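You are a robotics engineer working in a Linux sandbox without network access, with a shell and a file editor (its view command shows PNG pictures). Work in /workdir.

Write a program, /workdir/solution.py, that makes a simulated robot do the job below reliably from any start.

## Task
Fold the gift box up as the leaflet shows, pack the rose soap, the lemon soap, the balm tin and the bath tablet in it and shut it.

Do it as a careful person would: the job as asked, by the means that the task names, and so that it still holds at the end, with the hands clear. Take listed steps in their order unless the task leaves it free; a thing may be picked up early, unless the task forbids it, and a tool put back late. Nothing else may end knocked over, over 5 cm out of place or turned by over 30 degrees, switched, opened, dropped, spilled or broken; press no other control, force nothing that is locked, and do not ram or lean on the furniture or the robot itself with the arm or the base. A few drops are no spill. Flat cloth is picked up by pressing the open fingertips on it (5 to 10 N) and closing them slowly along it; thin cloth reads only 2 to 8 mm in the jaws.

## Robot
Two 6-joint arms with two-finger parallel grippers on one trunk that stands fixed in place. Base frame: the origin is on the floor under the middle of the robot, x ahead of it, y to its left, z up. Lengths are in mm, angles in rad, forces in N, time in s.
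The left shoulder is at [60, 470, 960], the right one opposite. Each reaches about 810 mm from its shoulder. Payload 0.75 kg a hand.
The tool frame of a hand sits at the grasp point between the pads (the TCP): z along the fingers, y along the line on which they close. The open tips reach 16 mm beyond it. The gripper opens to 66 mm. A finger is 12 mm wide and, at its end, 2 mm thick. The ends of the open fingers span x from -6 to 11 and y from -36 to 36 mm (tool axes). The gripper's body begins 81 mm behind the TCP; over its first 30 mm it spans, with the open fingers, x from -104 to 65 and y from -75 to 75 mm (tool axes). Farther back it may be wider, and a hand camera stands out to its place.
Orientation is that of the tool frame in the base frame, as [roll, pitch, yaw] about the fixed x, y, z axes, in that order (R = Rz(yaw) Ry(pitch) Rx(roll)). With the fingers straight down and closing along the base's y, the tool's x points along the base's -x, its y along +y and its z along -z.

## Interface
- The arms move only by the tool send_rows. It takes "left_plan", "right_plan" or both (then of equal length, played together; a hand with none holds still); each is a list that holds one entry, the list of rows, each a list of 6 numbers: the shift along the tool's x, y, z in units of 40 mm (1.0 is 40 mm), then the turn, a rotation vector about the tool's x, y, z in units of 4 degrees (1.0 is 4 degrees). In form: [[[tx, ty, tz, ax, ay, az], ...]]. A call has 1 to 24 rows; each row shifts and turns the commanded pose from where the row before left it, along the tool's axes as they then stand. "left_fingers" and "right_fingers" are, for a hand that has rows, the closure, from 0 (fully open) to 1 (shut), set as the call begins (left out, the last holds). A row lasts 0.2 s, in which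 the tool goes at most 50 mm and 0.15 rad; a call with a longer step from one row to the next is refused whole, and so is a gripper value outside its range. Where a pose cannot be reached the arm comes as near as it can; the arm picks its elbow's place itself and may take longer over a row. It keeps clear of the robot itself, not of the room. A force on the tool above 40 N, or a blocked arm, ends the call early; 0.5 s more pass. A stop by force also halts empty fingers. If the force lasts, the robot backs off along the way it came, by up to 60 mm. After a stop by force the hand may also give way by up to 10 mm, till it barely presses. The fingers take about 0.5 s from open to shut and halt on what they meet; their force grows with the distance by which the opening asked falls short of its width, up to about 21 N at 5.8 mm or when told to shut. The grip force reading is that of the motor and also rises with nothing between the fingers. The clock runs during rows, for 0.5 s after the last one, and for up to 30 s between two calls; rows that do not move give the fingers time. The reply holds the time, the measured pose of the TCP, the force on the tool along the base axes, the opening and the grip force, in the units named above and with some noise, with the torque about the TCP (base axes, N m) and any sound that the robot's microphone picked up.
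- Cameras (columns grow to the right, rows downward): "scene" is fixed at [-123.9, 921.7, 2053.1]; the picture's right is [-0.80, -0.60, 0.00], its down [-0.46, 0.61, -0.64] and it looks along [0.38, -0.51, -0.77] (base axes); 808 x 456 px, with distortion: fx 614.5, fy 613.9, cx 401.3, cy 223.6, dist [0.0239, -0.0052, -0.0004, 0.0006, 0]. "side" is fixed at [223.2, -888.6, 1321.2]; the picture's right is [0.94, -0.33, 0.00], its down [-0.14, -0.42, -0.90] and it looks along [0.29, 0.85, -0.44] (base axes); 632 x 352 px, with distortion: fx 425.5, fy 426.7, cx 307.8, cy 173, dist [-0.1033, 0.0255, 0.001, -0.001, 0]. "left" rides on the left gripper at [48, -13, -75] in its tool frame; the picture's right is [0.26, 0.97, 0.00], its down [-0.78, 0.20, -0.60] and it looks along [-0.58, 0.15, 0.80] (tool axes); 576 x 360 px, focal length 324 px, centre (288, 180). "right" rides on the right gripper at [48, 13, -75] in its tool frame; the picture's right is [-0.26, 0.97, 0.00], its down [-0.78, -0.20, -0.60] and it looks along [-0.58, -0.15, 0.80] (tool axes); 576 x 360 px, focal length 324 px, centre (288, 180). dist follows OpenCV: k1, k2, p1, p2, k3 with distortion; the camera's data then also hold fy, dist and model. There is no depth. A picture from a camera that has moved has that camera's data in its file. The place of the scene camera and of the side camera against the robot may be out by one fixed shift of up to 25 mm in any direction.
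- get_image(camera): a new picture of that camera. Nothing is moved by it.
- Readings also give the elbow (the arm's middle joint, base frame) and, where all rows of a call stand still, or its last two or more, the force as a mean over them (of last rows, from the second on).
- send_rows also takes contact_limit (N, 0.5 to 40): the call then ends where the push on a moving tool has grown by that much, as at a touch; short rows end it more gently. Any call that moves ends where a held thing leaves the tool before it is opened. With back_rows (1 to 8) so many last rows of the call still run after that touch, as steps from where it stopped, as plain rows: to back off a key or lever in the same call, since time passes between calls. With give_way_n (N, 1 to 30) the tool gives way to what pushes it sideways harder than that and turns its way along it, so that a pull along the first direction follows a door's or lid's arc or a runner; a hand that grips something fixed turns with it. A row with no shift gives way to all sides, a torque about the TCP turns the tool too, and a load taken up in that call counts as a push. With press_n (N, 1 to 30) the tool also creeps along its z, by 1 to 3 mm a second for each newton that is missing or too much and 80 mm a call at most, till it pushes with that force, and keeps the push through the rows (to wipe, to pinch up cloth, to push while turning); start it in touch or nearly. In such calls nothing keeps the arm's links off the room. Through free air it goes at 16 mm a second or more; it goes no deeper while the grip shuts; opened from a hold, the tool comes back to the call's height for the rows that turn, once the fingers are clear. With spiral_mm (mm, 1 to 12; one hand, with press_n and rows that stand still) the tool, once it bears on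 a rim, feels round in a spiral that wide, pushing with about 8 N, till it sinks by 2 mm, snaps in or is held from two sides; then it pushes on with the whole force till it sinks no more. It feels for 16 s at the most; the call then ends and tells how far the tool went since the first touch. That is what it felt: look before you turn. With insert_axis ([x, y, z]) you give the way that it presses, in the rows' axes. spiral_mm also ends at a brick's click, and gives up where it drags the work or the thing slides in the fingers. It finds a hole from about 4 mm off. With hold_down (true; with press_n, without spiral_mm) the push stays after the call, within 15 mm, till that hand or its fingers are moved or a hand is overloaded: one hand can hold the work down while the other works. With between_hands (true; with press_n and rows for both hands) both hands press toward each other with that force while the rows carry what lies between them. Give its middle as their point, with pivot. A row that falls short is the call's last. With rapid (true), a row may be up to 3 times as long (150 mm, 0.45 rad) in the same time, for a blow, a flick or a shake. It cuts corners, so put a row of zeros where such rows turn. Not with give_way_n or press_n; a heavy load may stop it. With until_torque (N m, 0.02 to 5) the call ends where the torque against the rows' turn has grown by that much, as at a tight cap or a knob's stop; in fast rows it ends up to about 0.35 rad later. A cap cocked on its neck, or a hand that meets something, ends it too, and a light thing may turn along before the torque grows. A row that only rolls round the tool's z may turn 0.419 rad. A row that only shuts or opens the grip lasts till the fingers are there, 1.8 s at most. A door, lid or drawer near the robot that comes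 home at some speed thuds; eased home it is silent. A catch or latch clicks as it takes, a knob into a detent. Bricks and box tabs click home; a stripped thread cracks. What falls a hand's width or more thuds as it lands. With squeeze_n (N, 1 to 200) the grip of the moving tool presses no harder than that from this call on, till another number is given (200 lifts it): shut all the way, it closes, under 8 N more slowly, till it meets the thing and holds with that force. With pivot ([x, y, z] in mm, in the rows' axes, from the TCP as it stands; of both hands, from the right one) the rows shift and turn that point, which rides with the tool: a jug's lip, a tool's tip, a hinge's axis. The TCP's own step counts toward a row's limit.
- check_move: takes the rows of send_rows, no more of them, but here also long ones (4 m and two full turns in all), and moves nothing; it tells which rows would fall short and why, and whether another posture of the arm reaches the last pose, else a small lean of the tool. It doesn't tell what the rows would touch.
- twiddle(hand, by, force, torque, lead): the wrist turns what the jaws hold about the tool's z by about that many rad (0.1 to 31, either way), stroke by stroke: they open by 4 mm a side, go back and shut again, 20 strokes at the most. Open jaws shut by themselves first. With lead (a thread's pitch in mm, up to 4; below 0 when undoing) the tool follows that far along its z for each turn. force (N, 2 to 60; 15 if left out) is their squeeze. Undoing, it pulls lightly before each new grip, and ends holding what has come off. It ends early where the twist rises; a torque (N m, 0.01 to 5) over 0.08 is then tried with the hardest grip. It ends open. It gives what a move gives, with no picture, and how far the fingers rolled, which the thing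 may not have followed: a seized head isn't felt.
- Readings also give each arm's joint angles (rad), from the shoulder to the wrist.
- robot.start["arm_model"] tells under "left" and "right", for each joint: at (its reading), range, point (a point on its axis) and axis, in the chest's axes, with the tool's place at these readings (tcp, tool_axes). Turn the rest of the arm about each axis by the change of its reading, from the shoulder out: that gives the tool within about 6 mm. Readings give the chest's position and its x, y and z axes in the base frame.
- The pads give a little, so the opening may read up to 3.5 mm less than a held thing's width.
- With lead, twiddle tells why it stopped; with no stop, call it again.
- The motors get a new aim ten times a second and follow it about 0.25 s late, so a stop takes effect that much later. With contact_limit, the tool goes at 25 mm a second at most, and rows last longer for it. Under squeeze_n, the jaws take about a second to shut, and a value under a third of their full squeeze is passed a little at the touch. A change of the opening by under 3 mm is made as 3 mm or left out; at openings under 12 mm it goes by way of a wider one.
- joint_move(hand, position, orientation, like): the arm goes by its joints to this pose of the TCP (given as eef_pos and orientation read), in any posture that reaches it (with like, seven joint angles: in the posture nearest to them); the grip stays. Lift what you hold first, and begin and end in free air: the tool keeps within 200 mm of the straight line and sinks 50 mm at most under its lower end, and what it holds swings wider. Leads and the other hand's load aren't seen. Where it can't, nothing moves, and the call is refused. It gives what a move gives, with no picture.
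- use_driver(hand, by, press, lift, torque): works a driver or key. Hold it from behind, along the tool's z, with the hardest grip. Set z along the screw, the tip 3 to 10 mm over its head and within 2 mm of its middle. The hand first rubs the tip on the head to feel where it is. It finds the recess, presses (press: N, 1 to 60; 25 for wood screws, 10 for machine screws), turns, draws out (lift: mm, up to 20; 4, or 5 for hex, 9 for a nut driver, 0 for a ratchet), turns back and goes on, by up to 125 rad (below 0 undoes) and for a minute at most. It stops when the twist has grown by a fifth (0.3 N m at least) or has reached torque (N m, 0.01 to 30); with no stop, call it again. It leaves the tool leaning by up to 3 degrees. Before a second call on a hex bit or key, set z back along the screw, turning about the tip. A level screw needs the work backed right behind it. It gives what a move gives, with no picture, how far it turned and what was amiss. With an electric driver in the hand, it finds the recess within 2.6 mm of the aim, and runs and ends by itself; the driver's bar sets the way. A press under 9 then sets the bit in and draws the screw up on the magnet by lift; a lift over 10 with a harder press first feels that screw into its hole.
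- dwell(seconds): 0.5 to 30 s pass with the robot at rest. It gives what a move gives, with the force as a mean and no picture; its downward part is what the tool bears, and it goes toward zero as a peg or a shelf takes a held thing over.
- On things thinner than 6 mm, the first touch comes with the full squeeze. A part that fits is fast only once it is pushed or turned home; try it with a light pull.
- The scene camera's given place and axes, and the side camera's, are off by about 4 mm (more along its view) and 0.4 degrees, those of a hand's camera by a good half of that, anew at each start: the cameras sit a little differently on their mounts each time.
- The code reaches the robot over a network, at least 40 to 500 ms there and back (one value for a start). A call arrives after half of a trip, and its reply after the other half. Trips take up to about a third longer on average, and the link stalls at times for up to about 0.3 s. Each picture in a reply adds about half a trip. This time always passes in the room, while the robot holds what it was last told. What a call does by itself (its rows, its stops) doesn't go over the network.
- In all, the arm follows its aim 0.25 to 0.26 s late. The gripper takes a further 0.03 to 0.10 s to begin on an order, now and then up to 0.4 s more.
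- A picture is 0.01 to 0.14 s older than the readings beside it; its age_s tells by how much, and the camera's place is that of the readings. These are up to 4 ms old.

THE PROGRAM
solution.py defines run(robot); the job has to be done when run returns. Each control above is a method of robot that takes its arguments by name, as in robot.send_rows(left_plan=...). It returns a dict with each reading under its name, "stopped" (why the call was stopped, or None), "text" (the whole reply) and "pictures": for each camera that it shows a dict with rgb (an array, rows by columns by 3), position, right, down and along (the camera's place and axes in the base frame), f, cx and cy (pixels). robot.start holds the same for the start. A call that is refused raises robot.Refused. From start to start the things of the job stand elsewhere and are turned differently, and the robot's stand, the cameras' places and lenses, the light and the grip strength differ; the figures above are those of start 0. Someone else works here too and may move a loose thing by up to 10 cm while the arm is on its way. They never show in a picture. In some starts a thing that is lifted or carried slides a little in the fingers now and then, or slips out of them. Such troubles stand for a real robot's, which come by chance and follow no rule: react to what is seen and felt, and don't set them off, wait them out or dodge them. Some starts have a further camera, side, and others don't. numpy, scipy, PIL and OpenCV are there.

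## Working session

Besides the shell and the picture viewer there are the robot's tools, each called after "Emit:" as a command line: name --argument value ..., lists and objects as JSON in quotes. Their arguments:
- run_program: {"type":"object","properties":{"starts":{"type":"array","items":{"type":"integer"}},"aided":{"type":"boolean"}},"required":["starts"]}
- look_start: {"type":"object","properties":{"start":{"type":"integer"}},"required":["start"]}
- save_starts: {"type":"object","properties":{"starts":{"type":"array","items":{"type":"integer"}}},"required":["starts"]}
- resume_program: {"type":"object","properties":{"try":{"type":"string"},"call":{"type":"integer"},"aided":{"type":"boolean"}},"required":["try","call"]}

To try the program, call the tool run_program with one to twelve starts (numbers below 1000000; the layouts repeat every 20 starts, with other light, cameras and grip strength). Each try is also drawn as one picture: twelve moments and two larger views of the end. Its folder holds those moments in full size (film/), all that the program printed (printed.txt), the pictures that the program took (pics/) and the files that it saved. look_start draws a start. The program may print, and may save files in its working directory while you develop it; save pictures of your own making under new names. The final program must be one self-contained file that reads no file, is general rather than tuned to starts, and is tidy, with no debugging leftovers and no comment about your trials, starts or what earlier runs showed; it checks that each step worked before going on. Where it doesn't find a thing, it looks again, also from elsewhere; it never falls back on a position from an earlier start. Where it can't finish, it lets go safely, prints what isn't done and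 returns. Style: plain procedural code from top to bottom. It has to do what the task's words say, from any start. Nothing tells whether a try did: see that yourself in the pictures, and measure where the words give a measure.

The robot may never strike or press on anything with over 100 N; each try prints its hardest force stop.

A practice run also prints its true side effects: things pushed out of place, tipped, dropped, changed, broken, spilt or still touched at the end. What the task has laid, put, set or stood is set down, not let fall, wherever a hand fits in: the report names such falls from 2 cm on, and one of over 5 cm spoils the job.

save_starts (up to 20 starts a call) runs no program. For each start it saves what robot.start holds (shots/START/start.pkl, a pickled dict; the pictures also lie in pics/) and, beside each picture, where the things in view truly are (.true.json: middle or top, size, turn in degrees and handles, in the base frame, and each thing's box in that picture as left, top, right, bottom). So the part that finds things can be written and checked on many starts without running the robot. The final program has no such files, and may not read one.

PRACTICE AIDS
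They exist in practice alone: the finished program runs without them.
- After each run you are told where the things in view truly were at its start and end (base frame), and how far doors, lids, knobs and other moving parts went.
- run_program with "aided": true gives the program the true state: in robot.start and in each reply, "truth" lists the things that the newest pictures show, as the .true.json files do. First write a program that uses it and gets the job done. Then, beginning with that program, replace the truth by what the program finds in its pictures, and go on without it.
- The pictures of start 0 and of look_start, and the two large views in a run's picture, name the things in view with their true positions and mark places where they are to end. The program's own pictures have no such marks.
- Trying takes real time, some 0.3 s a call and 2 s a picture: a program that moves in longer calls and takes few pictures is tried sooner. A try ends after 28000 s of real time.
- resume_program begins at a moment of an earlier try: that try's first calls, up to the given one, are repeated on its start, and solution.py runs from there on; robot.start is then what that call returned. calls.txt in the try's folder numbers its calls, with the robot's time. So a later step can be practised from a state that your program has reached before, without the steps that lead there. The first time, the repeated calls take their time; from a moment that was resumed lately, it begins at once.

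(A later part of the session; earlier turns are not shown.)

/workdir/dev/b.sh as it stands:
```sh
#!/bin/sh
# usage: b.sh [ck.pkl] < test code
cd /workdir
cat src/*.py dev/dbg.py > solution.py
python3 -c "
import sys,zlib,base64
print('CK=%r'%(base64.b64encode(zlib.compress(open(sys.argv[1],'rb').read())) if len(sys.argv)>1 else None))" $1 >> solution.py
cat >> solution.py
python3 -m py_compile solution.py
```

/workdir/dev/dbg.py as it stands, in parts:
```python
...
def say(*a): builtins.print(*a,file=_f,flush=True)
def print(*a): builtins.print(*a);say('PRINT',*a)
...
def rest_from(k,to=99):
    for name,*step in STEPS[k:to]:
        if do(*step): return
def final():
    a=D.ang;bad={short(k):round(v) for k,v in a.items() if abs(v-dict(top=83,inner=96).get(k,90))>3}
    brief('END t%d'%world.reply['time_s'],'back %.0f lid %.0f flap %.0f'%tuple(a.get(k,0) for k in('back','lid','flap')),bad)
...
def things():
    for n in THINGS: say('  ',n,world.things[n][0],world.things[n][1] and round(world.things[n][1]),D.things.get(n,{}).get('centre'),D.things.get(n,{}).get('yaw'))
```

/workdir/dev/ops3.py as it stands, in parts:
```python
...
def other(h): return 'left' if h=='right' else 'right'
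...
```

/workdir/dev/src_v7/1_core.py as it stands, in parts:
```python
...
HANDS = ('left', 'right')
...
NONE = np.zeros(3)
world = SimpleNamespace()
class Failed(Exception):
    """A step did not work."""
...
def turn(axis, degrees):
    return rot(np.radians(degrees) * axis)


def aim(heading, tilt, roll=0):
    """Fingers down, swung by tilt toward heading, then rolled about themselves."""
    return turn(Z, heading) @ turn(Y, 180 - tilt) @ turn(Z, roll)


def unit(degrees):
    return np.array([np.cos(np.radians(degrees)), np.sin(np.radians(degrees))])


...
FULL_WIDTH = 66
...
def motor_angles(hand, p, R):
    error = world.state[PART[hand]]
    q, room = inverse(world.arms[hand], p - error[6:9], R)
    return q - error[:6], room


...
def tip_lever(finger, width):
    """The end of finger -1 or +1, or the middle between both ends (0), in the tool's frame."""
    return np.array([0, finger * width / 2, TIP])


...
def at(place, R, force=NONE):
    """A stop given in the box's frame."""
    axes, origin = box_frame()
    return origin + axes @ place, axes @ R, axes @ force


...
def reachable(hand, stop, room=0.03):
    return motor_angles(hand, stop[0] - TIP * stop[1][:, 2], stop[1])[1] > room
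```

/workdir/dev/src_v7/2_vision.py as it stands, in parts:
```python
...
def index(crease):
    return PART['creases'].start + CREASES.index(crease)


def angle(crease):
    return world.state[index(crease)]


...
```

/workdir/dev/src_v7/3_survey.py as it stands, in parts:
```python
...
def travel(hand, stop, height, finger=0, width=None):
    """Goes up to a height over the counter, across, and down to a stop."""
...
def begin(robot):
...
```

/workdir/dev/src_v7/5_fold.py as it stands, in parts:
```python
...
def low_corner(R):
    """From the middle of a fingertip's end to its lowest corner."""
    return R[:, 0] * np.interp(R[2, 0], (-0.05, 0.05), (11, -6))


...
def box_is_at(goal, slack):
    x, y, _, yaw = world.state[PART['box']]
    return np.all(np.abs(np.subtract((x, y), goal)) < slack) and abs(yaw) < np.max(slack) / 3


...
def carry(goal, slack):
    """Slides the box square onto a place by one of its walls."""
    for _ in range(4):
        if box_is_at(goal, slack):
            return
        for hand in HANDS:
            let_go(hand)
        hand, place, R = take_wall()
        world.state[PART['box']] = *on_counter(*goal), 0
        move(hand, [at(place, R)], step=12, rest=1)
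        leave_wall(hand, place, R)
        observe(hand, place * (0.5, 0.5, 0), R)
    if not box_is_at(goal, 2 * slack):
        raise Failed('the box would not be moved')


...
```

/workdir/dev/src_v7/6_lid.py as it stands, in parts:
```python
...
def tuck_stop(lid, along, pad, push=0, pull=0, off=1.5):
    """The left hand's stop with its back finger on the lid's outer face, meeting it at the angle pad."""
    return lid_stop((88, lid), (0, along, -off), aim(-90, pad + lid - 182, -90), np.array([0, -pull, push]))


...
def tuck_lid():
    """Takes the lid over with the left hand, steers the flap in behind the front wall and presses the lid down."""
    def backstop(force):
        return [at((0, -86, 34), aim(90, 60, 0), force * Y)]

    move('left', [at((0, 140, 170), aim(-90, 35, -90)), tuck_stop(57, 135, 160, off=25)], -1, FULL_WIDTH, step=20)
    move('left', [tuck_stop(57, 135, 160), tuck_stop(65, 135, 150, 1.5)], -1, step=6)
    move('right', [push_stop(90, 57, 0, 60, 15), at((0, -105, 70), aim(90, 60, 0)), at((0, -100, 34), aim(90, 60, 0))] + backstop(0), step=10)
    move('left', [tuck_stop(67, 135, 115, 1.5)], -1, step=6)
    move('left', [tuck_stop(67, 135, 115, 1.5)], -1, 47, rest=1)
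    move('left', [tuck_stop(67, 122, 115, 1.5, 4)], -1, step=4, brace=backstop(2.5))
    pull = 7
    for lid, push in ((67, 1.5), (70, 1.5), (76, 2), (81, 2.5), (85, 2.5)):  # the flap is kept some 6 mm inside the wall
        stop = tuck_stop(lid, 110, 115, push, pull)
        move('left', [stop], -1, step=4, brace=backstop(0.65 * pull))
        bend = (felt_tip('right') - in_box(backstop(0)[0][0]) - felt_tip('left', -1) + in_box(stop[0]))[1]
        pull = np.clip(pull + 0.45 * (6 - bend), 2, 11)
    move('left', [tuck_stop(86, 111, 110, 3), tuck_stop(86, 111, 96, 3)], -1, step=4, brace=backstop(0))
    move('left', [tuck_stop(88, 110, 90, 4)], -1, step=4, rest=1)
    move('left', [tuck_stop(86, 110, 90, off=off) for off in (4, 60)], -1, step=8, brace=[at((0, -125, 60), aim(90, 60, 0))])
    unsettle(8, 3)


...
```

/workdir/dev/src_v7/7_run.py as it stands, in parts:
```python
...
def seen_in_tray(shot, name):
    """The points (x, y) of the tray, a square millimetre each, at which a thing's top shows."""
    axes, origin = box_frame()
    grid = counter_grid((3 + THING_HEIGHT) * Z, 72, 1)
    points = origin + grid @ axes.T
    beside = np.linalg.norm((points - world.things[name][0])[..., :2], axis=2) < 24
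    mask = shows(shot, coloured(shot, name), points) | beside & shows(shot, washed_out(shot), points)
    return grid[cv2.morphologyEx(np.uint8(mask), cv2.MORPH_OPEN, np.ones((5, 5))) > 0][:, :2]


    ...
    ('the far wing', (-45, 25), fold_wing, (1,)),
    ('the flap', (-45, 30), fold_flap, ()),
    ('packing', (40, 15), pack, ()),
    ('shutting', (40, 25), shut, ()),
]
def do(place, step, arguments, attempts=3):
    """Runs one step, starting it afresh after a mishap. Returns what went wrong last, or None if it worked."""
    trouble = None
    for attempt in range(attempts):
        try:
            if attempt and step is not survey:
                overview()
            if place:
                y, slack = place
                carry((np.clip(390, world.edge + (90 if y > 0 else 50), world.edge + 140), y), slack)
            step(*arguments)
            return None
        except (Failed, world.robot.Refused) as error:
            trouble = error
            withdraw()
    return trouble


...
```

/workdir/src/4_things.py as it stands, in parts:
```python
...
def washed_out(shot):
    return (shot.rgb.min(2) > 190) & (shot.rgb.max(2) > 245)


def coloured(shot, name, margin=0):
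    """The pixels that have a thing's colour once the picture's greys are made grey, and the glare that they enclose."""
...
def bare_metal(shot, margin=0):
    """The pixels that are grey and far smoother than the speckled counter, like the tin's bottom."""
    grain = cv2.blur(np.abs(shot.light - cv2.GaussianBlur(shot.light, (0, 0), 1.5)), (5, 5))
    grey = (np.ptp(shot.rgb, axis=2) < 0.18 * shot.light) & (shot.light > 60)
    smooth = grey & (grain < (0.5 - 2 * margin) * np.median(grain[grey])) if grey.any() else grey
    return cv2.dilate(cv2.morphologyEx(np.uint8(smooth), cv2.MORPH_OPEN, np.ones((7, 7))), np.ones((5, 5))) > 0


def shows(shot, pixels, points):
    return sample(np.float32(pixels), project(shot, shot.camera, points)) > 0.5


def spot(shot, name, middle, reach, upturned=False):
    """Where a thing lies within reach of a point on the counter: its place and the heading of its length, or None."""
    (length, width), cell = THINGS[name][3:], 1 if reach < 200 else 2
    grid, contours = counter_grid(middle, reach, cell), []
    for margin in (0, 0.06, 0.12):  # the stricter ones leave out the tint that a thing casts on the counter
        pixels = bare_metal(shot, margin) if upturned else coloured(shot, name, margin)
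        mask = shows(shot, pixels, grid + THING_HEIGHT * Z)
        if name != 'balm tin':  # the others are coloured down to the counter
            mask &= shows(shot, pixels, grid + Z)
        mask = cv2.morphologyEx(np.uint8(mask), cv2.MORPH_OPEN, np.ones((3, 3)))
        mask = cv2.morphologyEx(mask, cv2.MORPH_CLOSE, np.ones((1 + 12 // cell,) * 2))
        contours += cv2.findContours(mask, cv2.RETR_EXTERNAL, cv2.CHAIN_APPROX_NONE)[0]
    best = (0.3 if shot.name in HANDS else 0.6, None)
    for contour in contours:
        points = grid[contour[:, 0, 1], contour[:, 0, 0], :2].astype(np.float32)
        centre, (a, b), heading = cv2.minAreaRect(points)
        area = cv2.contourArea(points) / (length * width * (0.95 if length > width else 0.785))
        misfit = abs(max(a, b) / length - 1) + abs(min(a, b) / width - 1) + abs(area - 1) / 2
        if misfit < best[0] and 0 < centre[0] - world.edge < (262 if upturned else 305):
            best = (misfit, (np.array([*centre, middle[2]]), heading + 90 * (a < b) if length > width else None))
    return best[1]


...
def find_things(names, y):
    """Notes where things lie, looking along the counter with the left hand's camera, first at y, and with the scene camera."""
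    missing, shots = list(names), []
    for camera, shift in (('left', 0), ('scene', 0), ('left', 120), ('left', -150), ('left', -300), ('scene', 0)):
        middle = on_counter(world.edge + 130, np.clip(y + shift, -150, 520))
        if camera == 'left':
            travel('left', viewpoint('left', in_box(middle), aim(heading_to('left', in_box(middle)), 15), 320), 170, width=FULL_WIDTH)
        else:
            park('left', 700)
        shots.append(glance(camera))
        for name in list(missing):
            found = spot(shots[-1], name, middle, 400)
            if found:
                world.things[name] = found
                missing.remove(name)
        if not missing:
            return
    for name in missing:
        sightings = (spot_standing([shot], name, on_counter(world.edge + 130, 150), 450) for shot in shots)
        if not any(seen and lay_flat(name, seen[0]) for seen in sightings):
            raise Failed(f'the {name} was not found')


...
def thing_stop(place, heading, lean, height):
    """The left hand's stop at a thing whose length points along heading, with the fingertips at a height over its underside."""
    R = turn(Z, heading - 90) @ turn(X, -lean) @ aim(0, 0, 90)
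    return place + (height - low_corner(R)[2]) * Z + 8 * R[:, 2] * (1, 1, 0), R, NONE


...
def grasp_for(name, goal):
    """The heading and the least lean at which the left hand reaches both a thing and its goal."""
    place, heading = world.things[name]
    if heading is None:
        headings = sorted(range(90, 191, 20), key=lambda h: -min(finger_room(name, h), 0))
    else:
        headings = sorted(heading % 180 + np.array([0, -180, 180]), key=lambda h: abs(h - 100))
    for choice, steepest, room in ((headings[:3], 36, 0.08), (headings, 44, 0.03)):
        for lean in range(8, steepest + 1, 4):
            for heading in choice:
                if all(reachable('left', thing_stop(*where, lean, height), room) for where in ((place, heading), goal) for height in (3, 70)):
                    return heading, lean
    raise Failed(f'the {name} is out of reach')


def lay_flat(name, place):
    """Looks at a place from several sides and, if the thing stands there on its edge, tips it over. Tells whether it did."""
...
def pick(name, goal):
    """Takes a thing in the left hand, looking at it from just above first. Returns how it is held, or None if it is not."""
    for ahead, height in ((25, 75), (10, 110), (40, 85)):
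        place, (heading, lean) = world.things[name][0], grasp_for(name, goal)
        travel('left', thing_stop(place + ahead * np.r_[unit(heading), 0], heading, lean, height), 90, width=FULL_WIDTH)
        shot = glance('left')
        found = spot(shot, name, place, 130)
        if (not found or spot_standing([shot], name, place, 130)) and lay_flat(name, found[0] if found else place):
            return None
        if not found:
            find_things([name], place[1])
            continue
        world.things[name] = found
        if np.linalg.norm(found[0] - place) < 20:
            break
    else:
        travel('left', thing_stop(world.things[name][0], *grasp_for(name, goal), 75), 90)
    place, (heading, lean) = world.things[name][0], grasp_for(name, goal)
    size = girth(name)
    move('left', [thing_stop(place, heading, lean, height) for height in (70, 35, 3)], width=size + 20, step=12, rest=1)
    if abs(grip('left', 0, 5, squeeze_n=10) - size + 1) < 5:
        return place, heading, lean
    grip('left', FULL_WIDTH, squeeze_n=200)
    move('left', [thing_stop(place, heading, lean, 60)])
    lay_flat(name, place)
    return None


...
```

```bash
cd /workdir && python3 - <<'E'
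p='src/4_things.py';s=open(p).read()
def rep(a,b):
    global s
    assert s.count(a)==1,a
    s=s.replace(a,b)
rep('''    """The left hand's stop at a thing whose length points along heading, with the fingertips at a height over its underside."""
    R = turn(Z, heading - 90) @ turn(X, -lean) @ aim(0, 0, 90)
    return place + (height - low_corner(R)[2]) * Z + 8 * R[:, 2] * (1, 1, 0), R, NONE
''','''    """The left hand's stop at a height over a thing's underside, leaning along and across its length, which points along heading."""
    R = turn(Z, heading - 90) @ turn(Y, lean[1]) @ turn(X, -lean[0]) @ aim(0, 0, 90)
    return place + (height - low_corner(R)[2] + 22 * abs(R[2, 1])) * Z + 8 * R[:, 2] * (1, 1, 0), R, NONE
''')
old=s[s.index("    for choice, steepest, room in"):s.index("    raise Failed(f'the {name} is out of reach')")]
rep(old,'''    easy = [(along, 0) for along in range(8, 40, 4)]
    stretched = [(along, across) for across in (0, -7, 7, -14, 14) for along in range(8, 48, 4)]
    for choice, leans, room in ((headings[:3], easy, 0.08), (headings, stretched, 0.04)):
        for lean in leans:
            for heading in choice:
                if all(reachable('left', thing_stop(*where, lean, height), room) for where in ((place, heading), goal) for height in (3, 70)):
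                    return heading, lean
''')
# upturned tin
rep('''    best = (0.3 if shot.name in HANDS else 0.6, None)
''','''    best, depth = (0.3 if shot.name in HANDS else 0.6, None), 262 if upturned else 305
    lookalikes = [place[:2] for other, (place, _) in world.things.items() if upturned and other != name]
''')
rep('''        if misfit < best[0] and 0 < centre[0] - world.edge < (262 if upturned else 305):''',
    '''        if misfit < best[0] and 0 < centre[0] - world.edge < depth and all(np.linalg.norm(p - centre) > 28 for p in lookalikes):''')
rep('''    """Where a thing lies within reach of a point on the counter: its place and the heading of its length, or None."""
''','''    """Where a thing lies within reach of a point on the counter: its place and the heading of its length, or None."""
    if upturned and (name != 'balm tin' or shot.name not in HANDS):  # only the tin looks different from below
        return None
''')
rep('''        if not any(seen and lay_flat(name, seen[0]) for seen in sightings):
            raise Failed(f'the {name} was not found')
''','''        if any(seen and lay_flat(name, seen[0]) for seen in sightings):
            continue
        sightings = list(filter(None, (spot(shot, name, middle, 400, upturned=True) for shot in shots)))
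        if not sightings:
            raise Failed(f'the {name} was not found')
        world.things[name] = min(sightings, key=lambda one: sum(np.linalg.norm(one[0] - other[0]) for other in sightings))
''')
rep('''            return None
        if not found:
            find_things([name], place[1])
''','''            return None
        found = found or spot(shot, name, place, 130, upturned=True)
        if not found:
            find_things([name], place[1])
''')
open(p,'w').write(s)

p='src/7_run.py';s=open(p).read()
rep('''    mask = shows(shot, coloured(shot, name), points) | beside & shows(shot, washed_out(shot), points)
''','''    colourless = washed_out(shot) | (name == 'balm tin' and bare_metal(shot))
    mask = shows(shot, coloured(shot, name), points) | beside & shows(shot, colourless, points)
''')
open(p,'w').write(s)
E
python3 /tmp/r1.py | tail -2 | cut -c1-900; grep -n "def look" -A32 src/2_vision.py; grep -n "def unsettle" -A24 src/2_vision.py
```

```text
0.00325
[('rose', 578, 102, -118), ('rose', 570, 78, -116), ('rose', 573, 88, -115), ('rose', 536, -12, -108), ('balm', 544, -102, None), ('balm', 561, -81, None), ('lemo', 458, -89, -112), ('rose', 565, 1, -108), ('rose', 562, -17, -93), ('balm', 511, -109, None), ('rose', 562, -18, -101), ('lemo', 476, -72, -114), ('balm', 537, -96, None)]
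311:def look(name, guesses=({},), reach=16):
312-    """Takes a picture and learns from it, trying each guess at the creases. Returns None if the card is not made out."""
313-    shot, priors = take_picture(name), []
314-    expect(world.locked, 1)
315-    for guess in guesses:
316-        priors.append(world.state.copy())
317-        priors[-1][[index(crease) for crease in guess]] = list(guess.values())
318-    result = max((fit(shot, prior, world.cov, reach) for prior in priors), key=lambda result: result.score)
319-    if not trusted(result) or result.misfit > 0.14:
320-        cov = world.cov.copy()
321-        cov[PART['box'], PART['box']] += np.diag([50, 50, 0, 15]) ** 2
322-        again = max((fit(shot, prior, cov, 25, search(shot, prior, 140 if name in HANDS else 320, range(-40, 41, 4))) for prior in priors),
323-                    key=lambda result: result.score)
324-        result = again if again.score > result.score + 15 else result
325-    if not trusted(result):
326-        return None
327-    world.state, world.cov, world.panel_hits = result.state, result.cov, result.panel_hits
328-    shot.camera, shot.misfit = camera_pose(shot, world.state), result.misfit
329-    forget_sway()
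330-    return shot
331-
332-
333-def calibrate_mount(hand, shots):
334-    """Learns how the camera sits on the hand from where the open fingertips show."""
335-    arm = world.arms[hand]
336-    light = np.minimum(np.max([shot.light for shot in shots], 0), 130)
337-    shifts = np.mgrid[-26:26:0.5, -26:26:0.5].reshape(2, -1).T
338-
339-    def corners(state):
340-        error = state[PART[hand]]
341-        camera = arm.camera_place + error[9:12], rot(error[12:]) @ arm.camera_axes
342-        return project(shots[0], camera, FINGER_CORNER * [(1, -1, 1), (1, 1, 1)]).ravel()
343-
126:def unsettle(shift=3, yaw=2, creases=2):
127-    """Notes that the box has been touched."""
128-    noise = np.zeros(len(SPREAD))
129-    noise[PART['box']] = shift, shift, 0.2, yaw
130-    noise[PART['creases']] = np.where(world.state[PART['creases']] > 8, creases, creases / 2)
131-    world.cov += np.diag(noise ** 2)
132-
133-
134-def take_picture(name):
135-    picture = world.robot.get_image(camera=name)['pictures'][name]
136-    rgb = cv2.GaussianBlur(np.asarray(picture['rgb'], np.float32), (0, 0), 0.7)
137-    red, green, blue = cv2.split(rgb)
138-    shot = SimpleNamespace(name=name, rgb=rgb, light=green, place=np.array(picture['position'], float), axes=picture_axes(picture),
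139-                           teal=(green + blue) / 2 - red - 1.5 * np.maximum(np.abs(green - blue) - 0.15 * green, 0),
140-                           focal=np.array([picture['f'], picture.get('fy', picture['f'])]), dist=picture.get('dist', [0] * 5),
141-                           centre=np.array([picture['cx'], picture['cy']]) - 0.5, size=np.array(green.shape[::-1]))
142-    shot.tan = (red - blue) / (green + 20)
143-    shot.card = np.where((shot.teal > 0.2 * (green + 8)) & (green > 25), 1, np.where(rgb.min(2) > 90, -1, 0)).astype(np.float32)
144-    if name in HANDS:
145-        arm = world.arms[name]
146-        R = shot.axes @ arm.camera_axes.T
147-        shot.q = inverse(arm, shot.place - R @ arm.camera_place, R)[0]
148-    return shot
149-
150-
```

```bash
cd /workdir && python3 - <<'E'
def rep(a,b):
    global s
    assert s.count(a)==1,a
    s=s.replace(a,b)
p='src/7_run.py';s=open(p).read()
rep('''    colourless = washed_out(shot) | (name == 'balm tin' and bare_metal(shot))
''','''    colourless = (shot.card < 1) & (shot.light > 60) if name == 'balm tin' else washed_out(shot)
''')
rep('''world.edge + 140), y), slack)''','''world.edge + 140), y), min(slack, 10) if attempt else slack)''')
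rep("('the flap', (-45, 30)","('the flap', (-45, 21)")
open(p,'w').write(s)
p='src/5_fold.py';s=open(p).read()
rep('''    """Slides the box square onto a place by one of its walls."""
    for _ in range(4):
        if box_is_at(goal, slack):
''','''    """Slides the box square onto a place by one of its walls, unless the lid covers them."""
    for _ in range(4):
        if box_is_at(goal, slack) or angle('back') + angle('lid') > 120:
''')
open(p,'w').write(s)
p='src/6_lid.py';s=open(p).read()
rep('''[tuck_stop(86, 110, 90, off=off) for off in (4, 60)], -1, step=8, brace=[at((0, -125, 60), aim(90, 60, 0))])''',
    '''[tuck_stop(86, along, 90, off=off) for along, off in ((110, 4), (135, 55))], -1, step=8,
         brace=[at((0, -125, 60), aim(90, 60, 0))])''')
open(p,'w').write(s)
E
cat > /tmp/r3.py <<'E'
import sys;sys.argv=sys.argv[:1];__name__='x'
exec(open('/workdir/dev/t_reach.py').read())
W={}
def plan(hand,stops,finger,width,step):
    for p,R,f in stops:
        q,room=motor_angles(hand,p-R@tip_lever(finger,width),R);W[hand]=min(W.get(hand,9),room)
    return [],dict(q=q,force=f,width=width)
for edge in (207,307,357):
  for dy in (0,10,20,30):
    o=[]
    for d in ((0,0,0),(15,-15,-5),(15,15,5),(-15,15,5)):
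        W.clear();room('shut',edge,d[0],d[1]+dy,d[2]);o.append('%.2f/%.2f'%(W['left'],W['right']))
    print(edge,40+dy,o)
E
python3 /tmp/r3.py
```

```text
207 40 ['0.18/0.47', '0.16/0.41', '0.20/0.52', '0.20/0.52']
207 50 ['0.18/0.47', '0.16/0.40', '0.20/0.52', '0.20/0.52']
207 60 ['0.18/0.46', '0.16/0.40', '0.20/0.52', '0.20/0.52']
207 70 ['0.18/0.46', '0.16/0.40', '0.20/0.52', '0.20/0.52']
307 40 ['0.18/0.52', '0.16/0.51', '0.20/0.52', '0.20/0.52']
307 50 ['0.18/0.52', '0.16/0.50', '0.20/0.52', '0.20/0.52']
307 60 ['0.18/0.52', '0.16/0.50', '0.20/0.49', '0.20/0.52']
307 70 ['0.18/0.52', '0.16/0.50', '0.20/0.44', '0.20/0.52']
357 40 ['0.12/0.52', '-0.03/0.52', '0.13/0.33', '0.20/0.48']
357 50 ['0.16/0.51', '0.01/0.52', '0.18/0.29', '0.20/0.44']
357 60 ['0.18/0.47', '0.06/0.52', '0.20/0.25', '0.20/0.39']
357 70 ['0.18/0.42', '0.10/0.49', '0.20/0.20', '0.20/0.35']
```

```bash
cd /workdir && sed -i "s/('packing', (40, 15)/('packing', (55, 15)/; s/('shutting', (40, 25)/('shutting', (55, 25)/" src/7_run.py && sh dev/b.sh <<'E'
def test(robot):
    begin(robot);D.tries=1;rest_from(0,1);final()
E
grep -n "get_image" runs/142_start138/calls.txt | sed -n '62,80p' | tr '\n' ';'
```

```text
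377:377 837.1 s get_image;379:379 840.8 s get_image;381:381 845.1 s get_image;383:383 848.4 s get_image;385:385 853.0 s get_image;387:387 856.9 s get_image;389:389 860.3 s get_image;391:391 862.5 s get_image;393:393 864.3 s get_image;395:395 869.1 s get_image;399:399 874.8 s get_image;401:401 877.6 s get_image;404:404 884.5 s get_image;406:406 887.0 s get_image;408:408 890.9 s get_image;410:410 895.2 s get_image;412:412 898.5 s get_image;414:414 903.1 s get_image;416:416 906.9 s get_image;
```

Emit:
run_program --starts '[135,138]' --aided true

```text
start 135: the program ran to its end; ended at 57 s after 28 calls; force stops 0; side effects: none; picture: runs/143_start135/film.png
truly, at the start (base frame, mm): gift box middle [483.0, -256.0, 839.0], turned 173.0 degrees; rose soap middle [501.0, 58.0, 847.0], turned -84.0 degrees; gift box inside top [483.0, -258.0, 841.0], turned 173.0 degrees; lemon soap middle [409.0, -14.0, 847.0], turned -92.0 degrees; balm tin middle [491.0, -19.0, 847.0], turned -10.0 degrees; bath tablet middle [410.0, 87.0, 847.0], turned -19.0 degrees; gift box right side middle [385.0, -245.0, 839.0], turned to 0.0 degrees (shut 90.0, open 0.0); gift box right back ear middle [373.0, -347.0, 839.0], turned to 0.0 degrees (shut 90.0, open 0.0); gift box right front ear middle [398.0, -140.0, 839.0], turned to -0.0 degrees (shut 90.0, open 0.0); gift box back wall middle [471.0, -359.0, 839.0], turned to -0.0 degrees (shut 90.0, open 0.0); gift box front wall middle [495.0, -154.0, 839.0], turned to -0.0 degrees (shut 90.0, open 0.0); gift box right lid wing middle [371.0, -449.0, 839.0], turned to 0.0 degrees (shut 90.0, open 0.0); gift box wall top middle [498.0, -129.0, 839.0], turned to 0.0 degrees (shut 90.0, open 0.0); gift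 box lid middle [459.0, -456.0, 839.0], turned to 0.0 degrees (shut 90.0, open 0.0); gift box inner wall middle [501.0, -105.0, 839.0], turned to 0.0 degrees (shut 90.0, open 0.0); gift box left side middle [580.0, -268.0, 839.0], turned to 0.0 degrees (shut 90.0, open 0.0)
truly, at the end (base frame, mm): gift box middle [483.0, -256.0, 839.0], turned 173.0 degrees; rose soap middle [501.0, 58.0, 847.0], turned -84.0 degrees; gift box inside top [483.0, -258.0, 841.0], turned 173.0 degrees; lemon soap middle [409.0, -14.0, 847.0], turned -92.0 degrees; balm tin middle [491.0, -19.0, 847.0], turned -10.0 degrees; bath tablet middle [410.0, 87.0, 847.0], turned -19.0 degrees; gift box right lid wing middle [371.0, -449.0, 839.0], turned to 0.0 degrees (shut 90.0, open 0.0); gift box right back ear middle [373.0, -347.0, 839.0], turned to 0.0 degrees (shut 90.0, open 0.0); gift box lid middle [459.0, -456.0, 839.0], turned to 0.0 degrees (shut 90.0, open 0.0); UV steriliser start button middle [594.0, 150.0, 868.0], slid to -0.0 (shut 0.0, open 2.0); gift box right front ear middle [398.0, -140.0, 839.0], turned to -0.0 degrees (shut 90.0, open 0.0); gift box back wall middle [471.0, -359.0, 839.0], turned to -0.0 degrees (shut 90.0, open 0.0); gift box lid flap middle [448.0, -549.0, 839.0], turned to 0.0 degrees (shut 90.0, open 0.0); gift box right side middle [385.0, -245.0, 839.0], turned to 0.0 degrees (shut 90.0, open 0.0); gift box inner wall middle [501.0, -105.0, 839.0], turned to 0.0 degrees (shut 90.0, open 0.0); gift box wall top middle [498.0, -129.0, 839.0], turned to 0.0 degrees (shut 90.0, open 0.0)
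truly, parts that move: gift box right side turns from 90 (shut) to 0 (open) degrees: 0 at the start, 0 to 0 on the way, 0 at the end; gift box right back ear turns from 90 (shut) to 0 (open) degrees: 0 at the start, 0 to 0 on the way, 0 at the end; gift box right front ear turns from 90 (shut) to 0 (open) degrees: -0 at the start, -0 to -0 on the way, -0 at the end; gift box back wall turns from 90 (shut) to 0 (open) degrees: -0 at the start, -0 to -0 on the way, -0 at the end; gift box front wall turns from 90 (shut) to 0 (open) degrees: -0 at the start, -0 to -0 on the way, -0 at the end; gift box right lid wing turns from 90 (shut) to 0 (open) degrees: 0 at the start, 0 to 0 on the way, 0 at the end; gift box wall top turns from 90 (shut) to 0 (open) degrees: 0 at the start, 0 to 0 on the way, 0 at the end; gift box lid turns from 90 (shut) to 0 (open) degrees: 0 at the start, 0 to 0 on the way, 0 at the end

start 138: the program ran to its end; ended at 60 s after 29 calls; force stops 0; side effects: none; picture: runs/143_start138/film.png
truly, at the start (base frame, mm): gift box middle [397.0, -53.0, 839.0], turned 172.0 degrees; rose soap middle [425.0, 254.0, 847.0], turned -86.0 degrees; gift box inside top [397.0, -55.0, 841.0], turned 172.0 degrees; lemon soap middle [360.0, 174.0, 847.0], turned -72.0 degrees; balm tin middle [441.0, 183.0, 847.0], turned -8.0 degrees; bath tablet middle [340.0, 270.0, 847.0], turned -29.0 degrees; gift box right side middle [300.0, -39.0, 839.0], turned to 0.0 degrees (shut 90.0, open 0.0); gift box right front ear middle [314.0, 65.0, 839.0], turned to -0.0 degrees (shut 90.0, open 0.0); gift box right back ear middle [286.0, -141.0, 839.0], turned to 0.0 degrees (shut 90.0, open 0.0); gift box front wall middle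 [411.0, 49.0, 839.0], turned to -0.0 degrees (shut 90.0, open 0.0); gift box back wall middle [383.0, -155.0, 839.0], turned to -0.0 degrees (shut 90.0, open 0.0); gift box wall top middle [414.0, 74.0, 839.0], turned to 0.0 degrees (shut 90.0, open 0.0); gift box inner wall middle [418.0, 98.0, 839.0], turned to 0.0 degrees (shut 90.0, open 0.0); gift box left side middle [494.0, -66.0, 839.0], turned to 0.0 degrees (shut 90.0, open 0.0); gift box right lid wing middle [281.0, -243.0, 839.0], turned to 0.0 degrees (shut 90.0, open 0.0); gift box left front ear middle [508.0, 38.0, 839.0], turned to -0.0 degrees (shut 90.0, open 0.0)
truly, at the end (base frame, mm): gift box middle [397.0, -53.0, 839.0], turned 172.0 degrees; rose soap middle [425.0, 254.0, 847.0], turned -86.0 degrees; gift box inside top [397.0, -55.0, 841.0], turned 172.0 degrees; lemon soap middle [360.0, 174.0, 847.0], turned -72.0 degrees; balm tin middle [441.0, 183.0, 847.0], turned -8.0 degrees; bath tablet middle [340.0, 270.0, 847.0], turned -29.0 degrees; gift box lid flap middle [357.0, -345.0, 839.0], turned to 0.0 degrees (shut 90.0, open 0.0); gift box right front ear middle [314.0, 65.0, 839.0], turned to -0.0 degrees (shut 90.0, open 0.0); gift box inner wall middle [418.0, 98.0, 839.0], turned to 0.0 degrees (shut 90.0, open 0.0); gift box right lid wing middle [281.0, -243.0, 839.0], turned to 0.0 degrees (shut 90.0, open 0.0); gift box lid middle [369.0, -252.0, 839.0], turned to 0.0 degrees (shut 90.0, open 0.0); gift box wall top middle [414.0, 74.0, 839.0], turned to 0.0 degrees (shut 90.0, open 0.0); gift box front wall middle [411.0, 49.0, 839.0], turned to -0.0 degrees (shut 90.0, open 0.0); gift box left lid wing middle [457.0, -267.0, 839.0], turned to 0.0 degrees (shut 90.0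, open 0.0); wax pot's bail middle [575.0, -380.0, 899.0], turned to -0.0 degrees (shut 0.0, open 180.0); make-up drawer middle [450.0, 277.0, 703.0], slid to 0.0 (shut 0.0, open 360.0)
truly, parts that move: gift box right side turns from 90 (shut) to 0 (open) degrees: 0 at the start, 0 to 0 on the way, 0 at the end; gift box right front ear turns from 90 (shut) to 0 (open) degrees: -0 at the start, -0 to -0 on the way, -0 at the end; gift box right back ear turns from 90 (shut) to 0 (open) degrees: 0 at the start, 0 to 0 on the way, 0 at the end; gift box front wall turns from 90 (shut) to 0 (open) degrees: -0 at the start, -0 to -0 on the way, -0 at the end; gift box back wall turns from 90 (shut) to 0 (open) degrees: -0 at the start, -0 to -0 on the way, -0 at the end; gift box wall top turns from 90 (shut) to 0 (open) degrees: 0 at the start, 0 to 0 on the way, 0 at the end; gift box inner wall turns from 90 (shut) to 0 (open) degrees: 0 at the start, 0 to 0 on the way, 0 at the end; gift box left side turns from 90 (shut) to 0 (open) degrees: 0 at the start, 0 to 0 on the way, 0 at the end
```

```bash
cd /workdir && (echo "NAME='rose soap';FOLDED=0"; cat dev/t_lay.py; cat <<'E'
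_gf=grasp_for
def grasp_for(n,g): r=_gf(n,g);say('   grasp',n,world.things[n],r);return r
E
) | sh dev/b.sh runs/143_start135/ck_1.pkl
```

```text
(no output)
```

Emit:
resume_program --try "142_start135" --call 57 --aided true

```text
start 135: the program ran to its end; ended at 251 s after 66 calls; force stops 0; side effects: none; picture: runs/144_start135/film.png
truly, at the start (base frame, mm): gift box middle [483.0, -256.0, 839.0], turned 173.0 degrees; rose soap middle [501.0, 58.0, 847.0], turned -84.0 degrees; gift box inside top [483.0, -258.0, 841.0], turned 173.0 degrees; lemon soap middle [409.0, -14.0, 847.0], turned -92.0 degrees; balm tin middle [491.0, -19.0, 847.0], turned -10.0 degrees; bath tablet middle [410.0, 87.0, 847.0], turned -19.0 degrees; gift box right side middle [385.0, -245.0, 839.0], turned to 0.0 degrees (shut 90.0, open 0.0); gift box right back ear middle [373.0, -347.0, 839.0], turned to 0.0 degrees (shut 90.0, open 0.0); gift box right front ear middle [398.0, -140.0, 839.0], turned to -0.0 degrees (shut 90.0, open 0.0); gift box back wall middle [471.0, -359.0, 839.0], turned to -0.0 degrees (shut 90.0, open 0.0); gift box front wall middle [495.0, -154.0, 839.0], turned to -0.0 degrees (shut 90.0, open 0.0); gift box right lid wing middle [371.0, -449.0, 839.0], turned to 0.0 degrees (shut 90.0, open 0.0); gift box wall top middle [498.0, -129.0, 839.0], turned to 0.0 degrees (shut 90.0, open 0.0); gift box lid middle [459.0, -456.0, 839.0], turned to 0.0 degrees (shut 90.0, open 0.0); gift box inner wall middle [501.0, -105.0, 839.0], turned to 0.0 degrees (shut 90.0, open 0.0); gift box left side middle [580.0, -268.0, 839.0], turned to 0.0 degrees (shut 90.0, open 0.0)
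truly, at the end (base frame, mm): gift box middle [483.0, -256.0, 839.0], turned 173.0 degrees; rose soap middle [467.0, 349.0, 847.0], turned -92.0 degrees; gift box inside top [483.0, -258.0, 841.0], turned 173.0 degrees; lemon soap middle [429.0, 290.0, 847.0], turned -91.0 degrees; balm tin middle [350.0, 292.0, 847.0], turned -30.0 degrees; bath tablet middle [506.0, 289.0, 847.0], turned -18.0 degrees; gift box right lid wing middle [371.0, -449.0, 839.0], turned to 0.0 degrees (shut 90.0, open 0.0); gift box right back ear middle [373.0, -347.0, 839.0], turned to 0.0 degrees (shut 90.0, open 0.0); gift box lid middle [459.0, -456.0, 839.0], turned to 0.0 degrees (shut 90.0, open 0.0); gift box back wall middle [471.0, -359.0, 839.0], turned to -0.0 degrees (shut 90.0, open 0.0); gift box lid flap middle [448.0, -549.0, 839.0], turned to 0.0 degrees (shut 90.0, open 0.0); gift box right side middle [385.0, -245.0, 839.0], turned to 0.0 degrees (shut 90.0, open 0.0); gift box left lid wing middle [546.0, -470.0, 839.0], turned to 0.0 degrees (shut 90.0, open 0.0); gift box left back ear middle [568.0, -370.0, 839.0], turned to 0.0 degrees (shut 90.0, open 0.0); gift box right front ear middle [398.0, -140.0, 839.0], turned to -0.0 degrees (shut 90.0, open 0.0); wax pot's bail middle [625.0, -580.0, 899.0], turned to -0.0 degrees (shut 0.0, open 180.0)
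truly, parts that move: gift box right side turns from 90 (shut) to 0 (open) degrees: 0 at the start, 0 to 0 on the way, 0 at the end; gift box right back ear turns from 90 (shut) to 0 (open) degrees: 0 at the start, 0 to 0 on the way, 0 at the end; gift box right front ear turns from 90 (shut) to 0 (open) degrees: -0 at the start, -0 to -0 on the way, -0 at the end; gift box back wall turns from 90 (shut) to 0 (open) degrees: -0 at the start, -0 to -0 on the way, -0 at the end; gift box front wall turns from 90 (shut) to 0 (open) degrees: -0 at the start, -0 to -0 on the way, -0 at the end; gift box right lid wing turns from 90 (shut) to 0 (open) degrees: 0 at the start, 0 to 0 on the way, 0 at the end; gift box wall top turns from 90 (shut) to 0 (open) degrees: 0 at the start, 0 to 0 on the way, 0 at the end; gift box lid turns from 90 (shut) to 0 (open) degrees: 0 at the start, 0 to 0 on the way, 0 at the end
```

```bash
cd /workdir && head -24 runs/144_start135/out.txt | cut -c1-200; cat runs/144_start135/sum.txt
```

```text
34 grip l 66->66.0 box(483,-256 y-7 t0) box(483,-256 y-7 t0)
   rose soap [560.   47.  836.4] -93 [560.0, 47.0, 847.0] -93.0
   lemon soap [409.  -14.  836.4] -92 [409.0, -14.0, 847.0] -92.0
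   balm tin [491.  -19.  836.4] None [491.0, -19.0, 847.0] -10.0
   bath tablet [506.  289.  836.4] None [506.0, 289.0, 847.0] -18.0
-- find_things 200
   rose soap [555.4  44.  836.4] 90 [560.0, 47.0, 847.0] -93.0
   lemon soap [409.  -14.  836.4] -92 [409.0, -14.0, 847.0] -92.0
   balm tin [491.  -19.  836.4] None [491.0, -19.0, 847.0] -10.0
   bath tablet [506.  289.  836.4] None [506.0, 289.0, 847.0] -18.0
-- pick rose soap
   grasp rose soap (array([555.4,  44. , 836.4]), 90.0) (np.float64(90.0), (36, 0))
-- lay_flat rose soap [555.4  44.  836.4]
   standing? 4 rose soap None [560.0, 47.0, 847.0]
-> False [560.0, 47.0, 847.0]
-- find_things
   grasp rose soap (array([551.4,  48. , 836.4]), 90.0) (np.float64(90.0), (36, 0))
-- lay_flat rose soap [551.4  48.  836.4]
   standing? 4 rose soap None [560.0, 47.0, 847.0]
-> False [560.0, 47.0, 847.0]
-- find_things
   grasp rose soap (array([552.4,  48. , 836.4]), 90.0) (np.float64(90.0), (36, 0))
-- lay_flat rose soap [552.4  48.  836.4]
   standing? 4 rose soap None [560.0, 47.0, 847.0]
1@94:pfffpp
END t250 back 0 lid 0 flap 0 {}
```

```bash
cd /workdir && sed -n 25,60p runs/144_start135/out.txt | cut -c1-160; ls runs/144_start135/pics | grep png | tr '\n' ' '
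```

```text
-> False [560.0, 47.0, 847.0]
-- find_things
   grasp rose soap (array([552.4,  47. , 836.4]), 90.0) (np.float64(90.0), (36, 0))
   grasp rose soap (array([552.4,  47. , 836.4]), 90.0) (np.float64(90.0), (36, 0))
75 l[33 305 9] e[0 -3 2] o56
76 grip l 0->35.5
78 grip l 52->51.2
-- pick lemon soap
   grasp lemon soap (array([409. , -14. , 836.4]), -92.0) (np.float64(88.0), (12, 0))
   standing? 1 lemon soap None [409.0, -14.0, 847.0]
   grasp lemon soap (array([399.5, -12. , 836.4]), 90.0) (np.float64(90.0), (8, 0))
82 l[-112 231 5] e[1 -1 1] o56
83 grip l 0->35.5
85 grip l 52->51.0
-- pick balm tin
   grasp balm tin (array([491. , -19. , 836.4]), None) (130, (24, 0))
   standing? 1 balm tin None [491.0, -19.0, 847.0]
   grasp balm tin (array([482.5, -20.5, 836.4]), None) (110, (24, 0))
89 l[-28 231 7] e[2 0 1] o62
90 grip l 0->39.5
92 grip l 56->55.8
## 1@94:pfffpp
== checkpoint 2 call 94
   rose soap [459.4 345.  836.4] 90 [467.0, 349.0, 847.0] -92.0
   lemon soap [419.4 290.  836.4] 90 [429.0, 290.0, 847.0] -91.0
   balm tin [344.4 290.  836.4] None [350.0, 292.0, 847.0] -30.0
   bath tablet [506.  289.  836.4] None [506.0, 289.0, 847.0] -18.0
## END t250 back 0 lid 0 flap 0 {}
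075_scene.png 076_scene.png 077_left.png 078_right.png 085_left.png 087_left.png 090_left.png 092_left.png 095_left.png 097_left.png 100_left.png 102_left.png 104_left.png 107_left.png 109_left.png 111_left.png 114_left.png 116_left.png 118_left.png 121_left.png 123_left.png 125_left.png 128_left.png 137_left.png 145_left.png 
```

```bash
cd /workdir && python3 - <<'E'
import cv2,numpy as np
ims=[cv2.imread(f'runs/144_start135/pics/{n}_left.png') for n in ('087','102','116','137')]
cv2.imwrite('v/a.png',np.vstack([np.hstack(ims[:2]),np.hstack(ims[2:])]))
E
```

```text
(no output)
```

View /workdir/v/a.png

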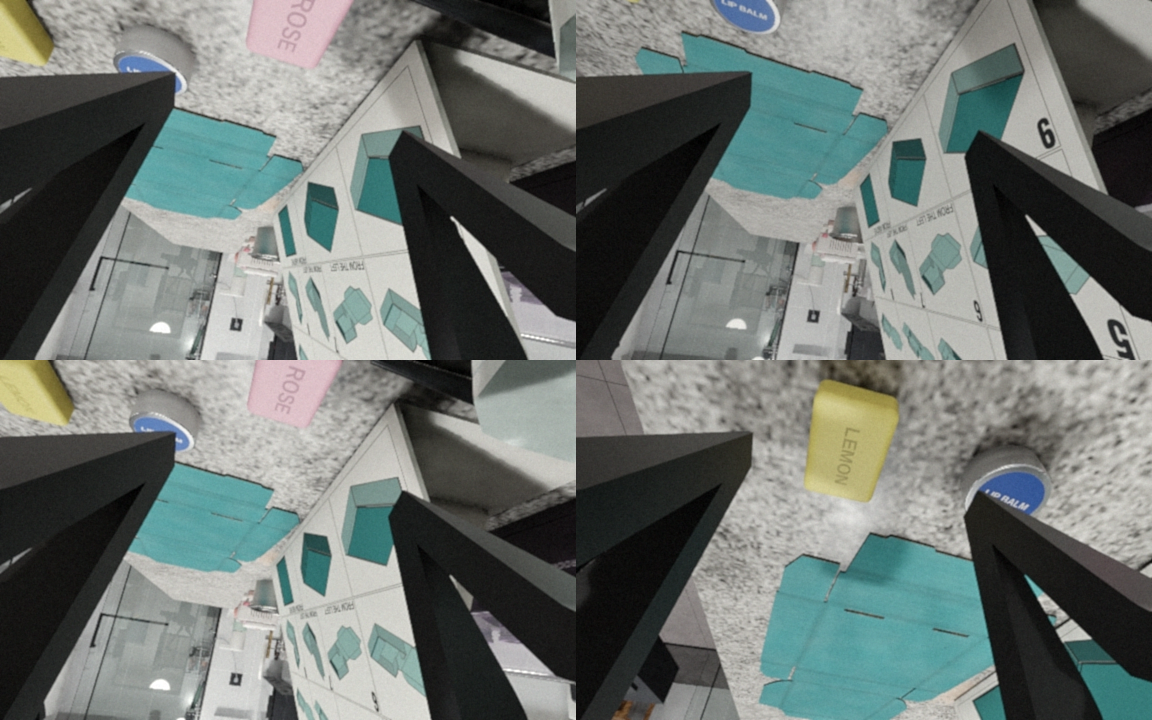

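```bash
cd /workdir && python3 - <<'E'
p='src/4_things.py';s=open(p).read()
a='''        travel('left', thing_stop(place + ahead * np.r_[unit(heading), 0], heading, lean, height), 90, width=FULL_WIDTH)
'''
assert a in s
s=s.replace(a,'''        ahead += height * max(lean[0] - 12, 0) / 45  # so that the thing stays in the picture
'''+a)
open(p,'w').write(s)
E
(echo "NAME='rose soap';FOLDED=0"; cat dev/t_lay.py; cat <<'E'
_gf=grasp_for
def grasp_for(n,g):
    r=_gf(n,g);say('   grasp',n,world.things[n],r)
    c=[(r[0],(r[1][0] if n!='lemon soap' else 44,k)) for k in(-14,14)]
    r=max(c,key=lambda r:motor_angles('left',*thing_stop(world.things[n][0],*r,30)[:2])[1]) if n!='rose soap' else max(c,key=lambda r:thing_stop(world.things[n][0],*r,30)[1][0,2]);say('    forced',r);return r
E
) | sh dev/b.sh runs/143_start135/ck_1.pkl
```

```text
(no output)
```

Emit:
resume_program --try "142_start135" --call 57 --aided true

```text
start 135: the program ran to its end; ended at 184 s after 31 calls; force stops 0; side effects: none; picture: runs/145_start135/film.png
truly, at the start (base frame, mm): gift box middle [483.0, -256.0, 839.0], turned 173.0 degrees; rose soap middle [501.0, 58.0, 847.0], turned -84.0 degrees; gift box inside top [483.0, -258.0, 841.0], turned 173.0 degrees; lemon soap middle [409.0, -14.0, 847.0], turned -92.0 degrees; balm tin middle [491.0, -19.0, 847.0], turned -10.0 degrees; bath tablet middle [410.0, 87.0, 847.0], turned -19.0 degrees; gift box right side middle [385.0, -245.0, 839.0], turned to 0.0 degrees (shut 90.0, open 0.0); gift box right back ear middle [373.0, -347.0, 839.0], turned to 0.0 degrees (shut 90.0, open 0.0); gift box right front ear middle [398.0, -140.0, 839.0], turned to -0.0 degrees (shut 90.0, open 0.0); gift box back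 wall middle [471.0, -359.0, 839.0], turned to -0.0 degrees (shut 90.0, open 0.0); gift box front wall middle [495.0, -154.0, 839.0], turned to -0.0 degrees (shut 90.0, open 0.0); gift box right lid wing middle [371.0, -449.0, 839.0], turned to 0.0 degrees (shut 90.0, open 0.0); gift box wall top middle [498.0, -129.0, 839.0], turned to 0.0 degrees (shut 90.0, open 0.0); gift box lid middle [459.0, -456.0, 839.0], turned to 0.0 degrees (shut 90.0, open 0.0); gift box inner wall middle [501.0, -105.0, 839.0], turned to 0.0 degrees (shut 90.0, open 0.0); gift box left side middle [580.0, -268.0, 839.0], turned to 0.0 degrees (shut 90.0, open 0.0)
truly, at the end (base frame, mm): gift box middle [483.0, -256.0, 839.0], turned 173.0 degrees; rose soap middle [469.0, 351.0, 847.0], turned -91.0 degrees; gift box inside top [483.0, -258.0, 841.0], turned 173.0 degrees; lemon soap middle [426.0, 293.0, 847.0], turned -91.0 degrees; balm tin middle [353.0, 289.0, 847.0], turned -29.0 degrees; gift box right lid wing middle [371.0, -449.0, 839.0], turned to 0.0 degrees (shut 90.0, open 0.0); gift box right back ear middle [373.0, -347.0, 839.0], turned to 0.0 degrees (shut 90.0, open 0.0); gift box lid middle [459.0, -456.0, 839.0], turned to 0.0 degrees (shut 90.0, open 0.0); gift box back wall middle [471.0, -359.0, 839.0], turned to -0.0 degrees (shut 90.0, open 0.0); gift box lid flap middle [448.0, -549.0, 839.0], turned to 0.0 degrees (shut 90.0, open 0.0); gift box right side middle [385.0, -245.0, 839.0], turned to 0.0 degrees (shut 90.0, open 0.0); gift box left lid wing middle [546.0, -470.0, 839.0], turned to 0.0 degrees (shut 90.0, open 0.0); gift box left back ear middle [568.0, -370.0, 839.0], turned to 0.0 degrees (shut 90.0, open 0.0); gift box right front ear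 middle [398.0, -140.0, 839.0], turned to -0.0 degrees (shut 90.0, open 0.0); wax pot's bail middle [625.0, -580.0, 899.0], turned to -0.0 degrees (shut 0.0, open 180.0); gift box left side middle [580.0, -268.0, 839.0], turned to 0.0 degrees (shut 90.0, open 0.0)
truly, parts that move: gift box right side turns from 90 (shut) to 0 (open) degrees: 0 at the start, 0 to 0 on the way, 0 at the end; gift box right back ear turns from 90 (shut) to 0 (open) degrees: 0 at the start, 0 to 0 on the way, 0 at the end; gift box right front ear turns from 90 (shut) to 0 (open) degrees: -0 at the start, -0 to -0 on the way, -0 at the end; gift box back wall turns from 90 (shut) to 0 (open) degrees: -0 at the start, -0 to -0 on the way, -0 at the end; gift box front wall turns from 90 (shut) to 0 (open) degrees: -0 at the start, -0 to -0 on the way, -0 at the end; gift box right lid wing turns from 90 (shut) to 0 (open) degrees: 0 at the start, 0 to 0 on the way, 0 at the end; gift box wall top turns from 90 (shut) to 0 (open) degrees: 0 at the start, 0 to 0 on the way, 0 at the end; gift box lid turns from 90 (shut) to 0 (open) degrees: 0 at the start, 0 to 0 on the way, 0 at the end
```

```bash
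cd /workdir && cut -c1-160 runs/145_start135/out.txt | sed -n '10,70p'; (echo "NAME='balm tin';FOLDED=1"; cat dev/t_lay.py) | sh dev/b.sh runs/143_start138/ck_1.pkl
```

```text
   bath tablet [506.  289.  836.4] None [506.0, 289.0, 847.0] -18.0
-- pick rose soap
   grasp rose soap (array([554.7,  46.2, 836.4]), 86.42366790771484) (np.float64(86.42366790771484), (40, 0))
    forced (np.float64(86.42366790771484), (40, -14))
   standing? 1 rose soap None [560.0, 47.0, 847.0]
   grasp rose soap (array([550.4,  40.4, 836.4]), 87.51044464111328) (np.float64(87.51044464111328), (40, 0))
    forced (np.float64(87.51044464111328), (40, -14))
40 l[33 297 15] e[-1 0 1] o56
41 grip l 0->38.2
43 grip l 54->53.5
-- pick lemon soap
   grasp lemon soap (array([409. , -14. , 836.4]), -92.0) (np.float64(88.0), (12, 0))
    forced (np.float64(88.0), (44, 14))
   standing? 1 lemon soap None [409.0, -14.0, 847.0]
   grasp lemon soap (array([400. , -16. , 836.4]), 90.0) (np.float64(90.0), (12, 0))
    forced (np.float64(90.0), (44, 14))
47 l[-112 222 16] e[1 -1 0] o56
48 grip l 0->37.8
50 grip l 54->52.0
-- pick balm tin
   grasp balm tin (array([483.4, -19.6, 836.4]), None) (110, (24, 0))
    forced (110, (24, -14))
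   standing? 1 balm tin None [491.0, -19.0, 847.0]
   grasp balm tin (array([482.4, -19.1, 836.4]), None) (110, (24, 0))
    forced (110, (24, -14))
54 l[-26 233 13] e[0 0 1] o62
55 grip l 0->40.2
57 grip l 56->55.5
## 1@59:ppp
== checkpoint 2 call 59
   rose soap [459.4 345.  836.4] 90 [469.0, 351.0, 847.0] -91.0
   lemon soap [419.4 290.  836.4] 90 [426.0, 293.0, 847.0] -91.0
   balm tin [344.4 290.  836.4] None [353.0, 289.0, 847.0] -29.0
   bath tablet [506.  289.  836.4] None [506.0, 289.0, 847.0] -18.0
## END t184 back 0 lid 0 flap 0 {}
```

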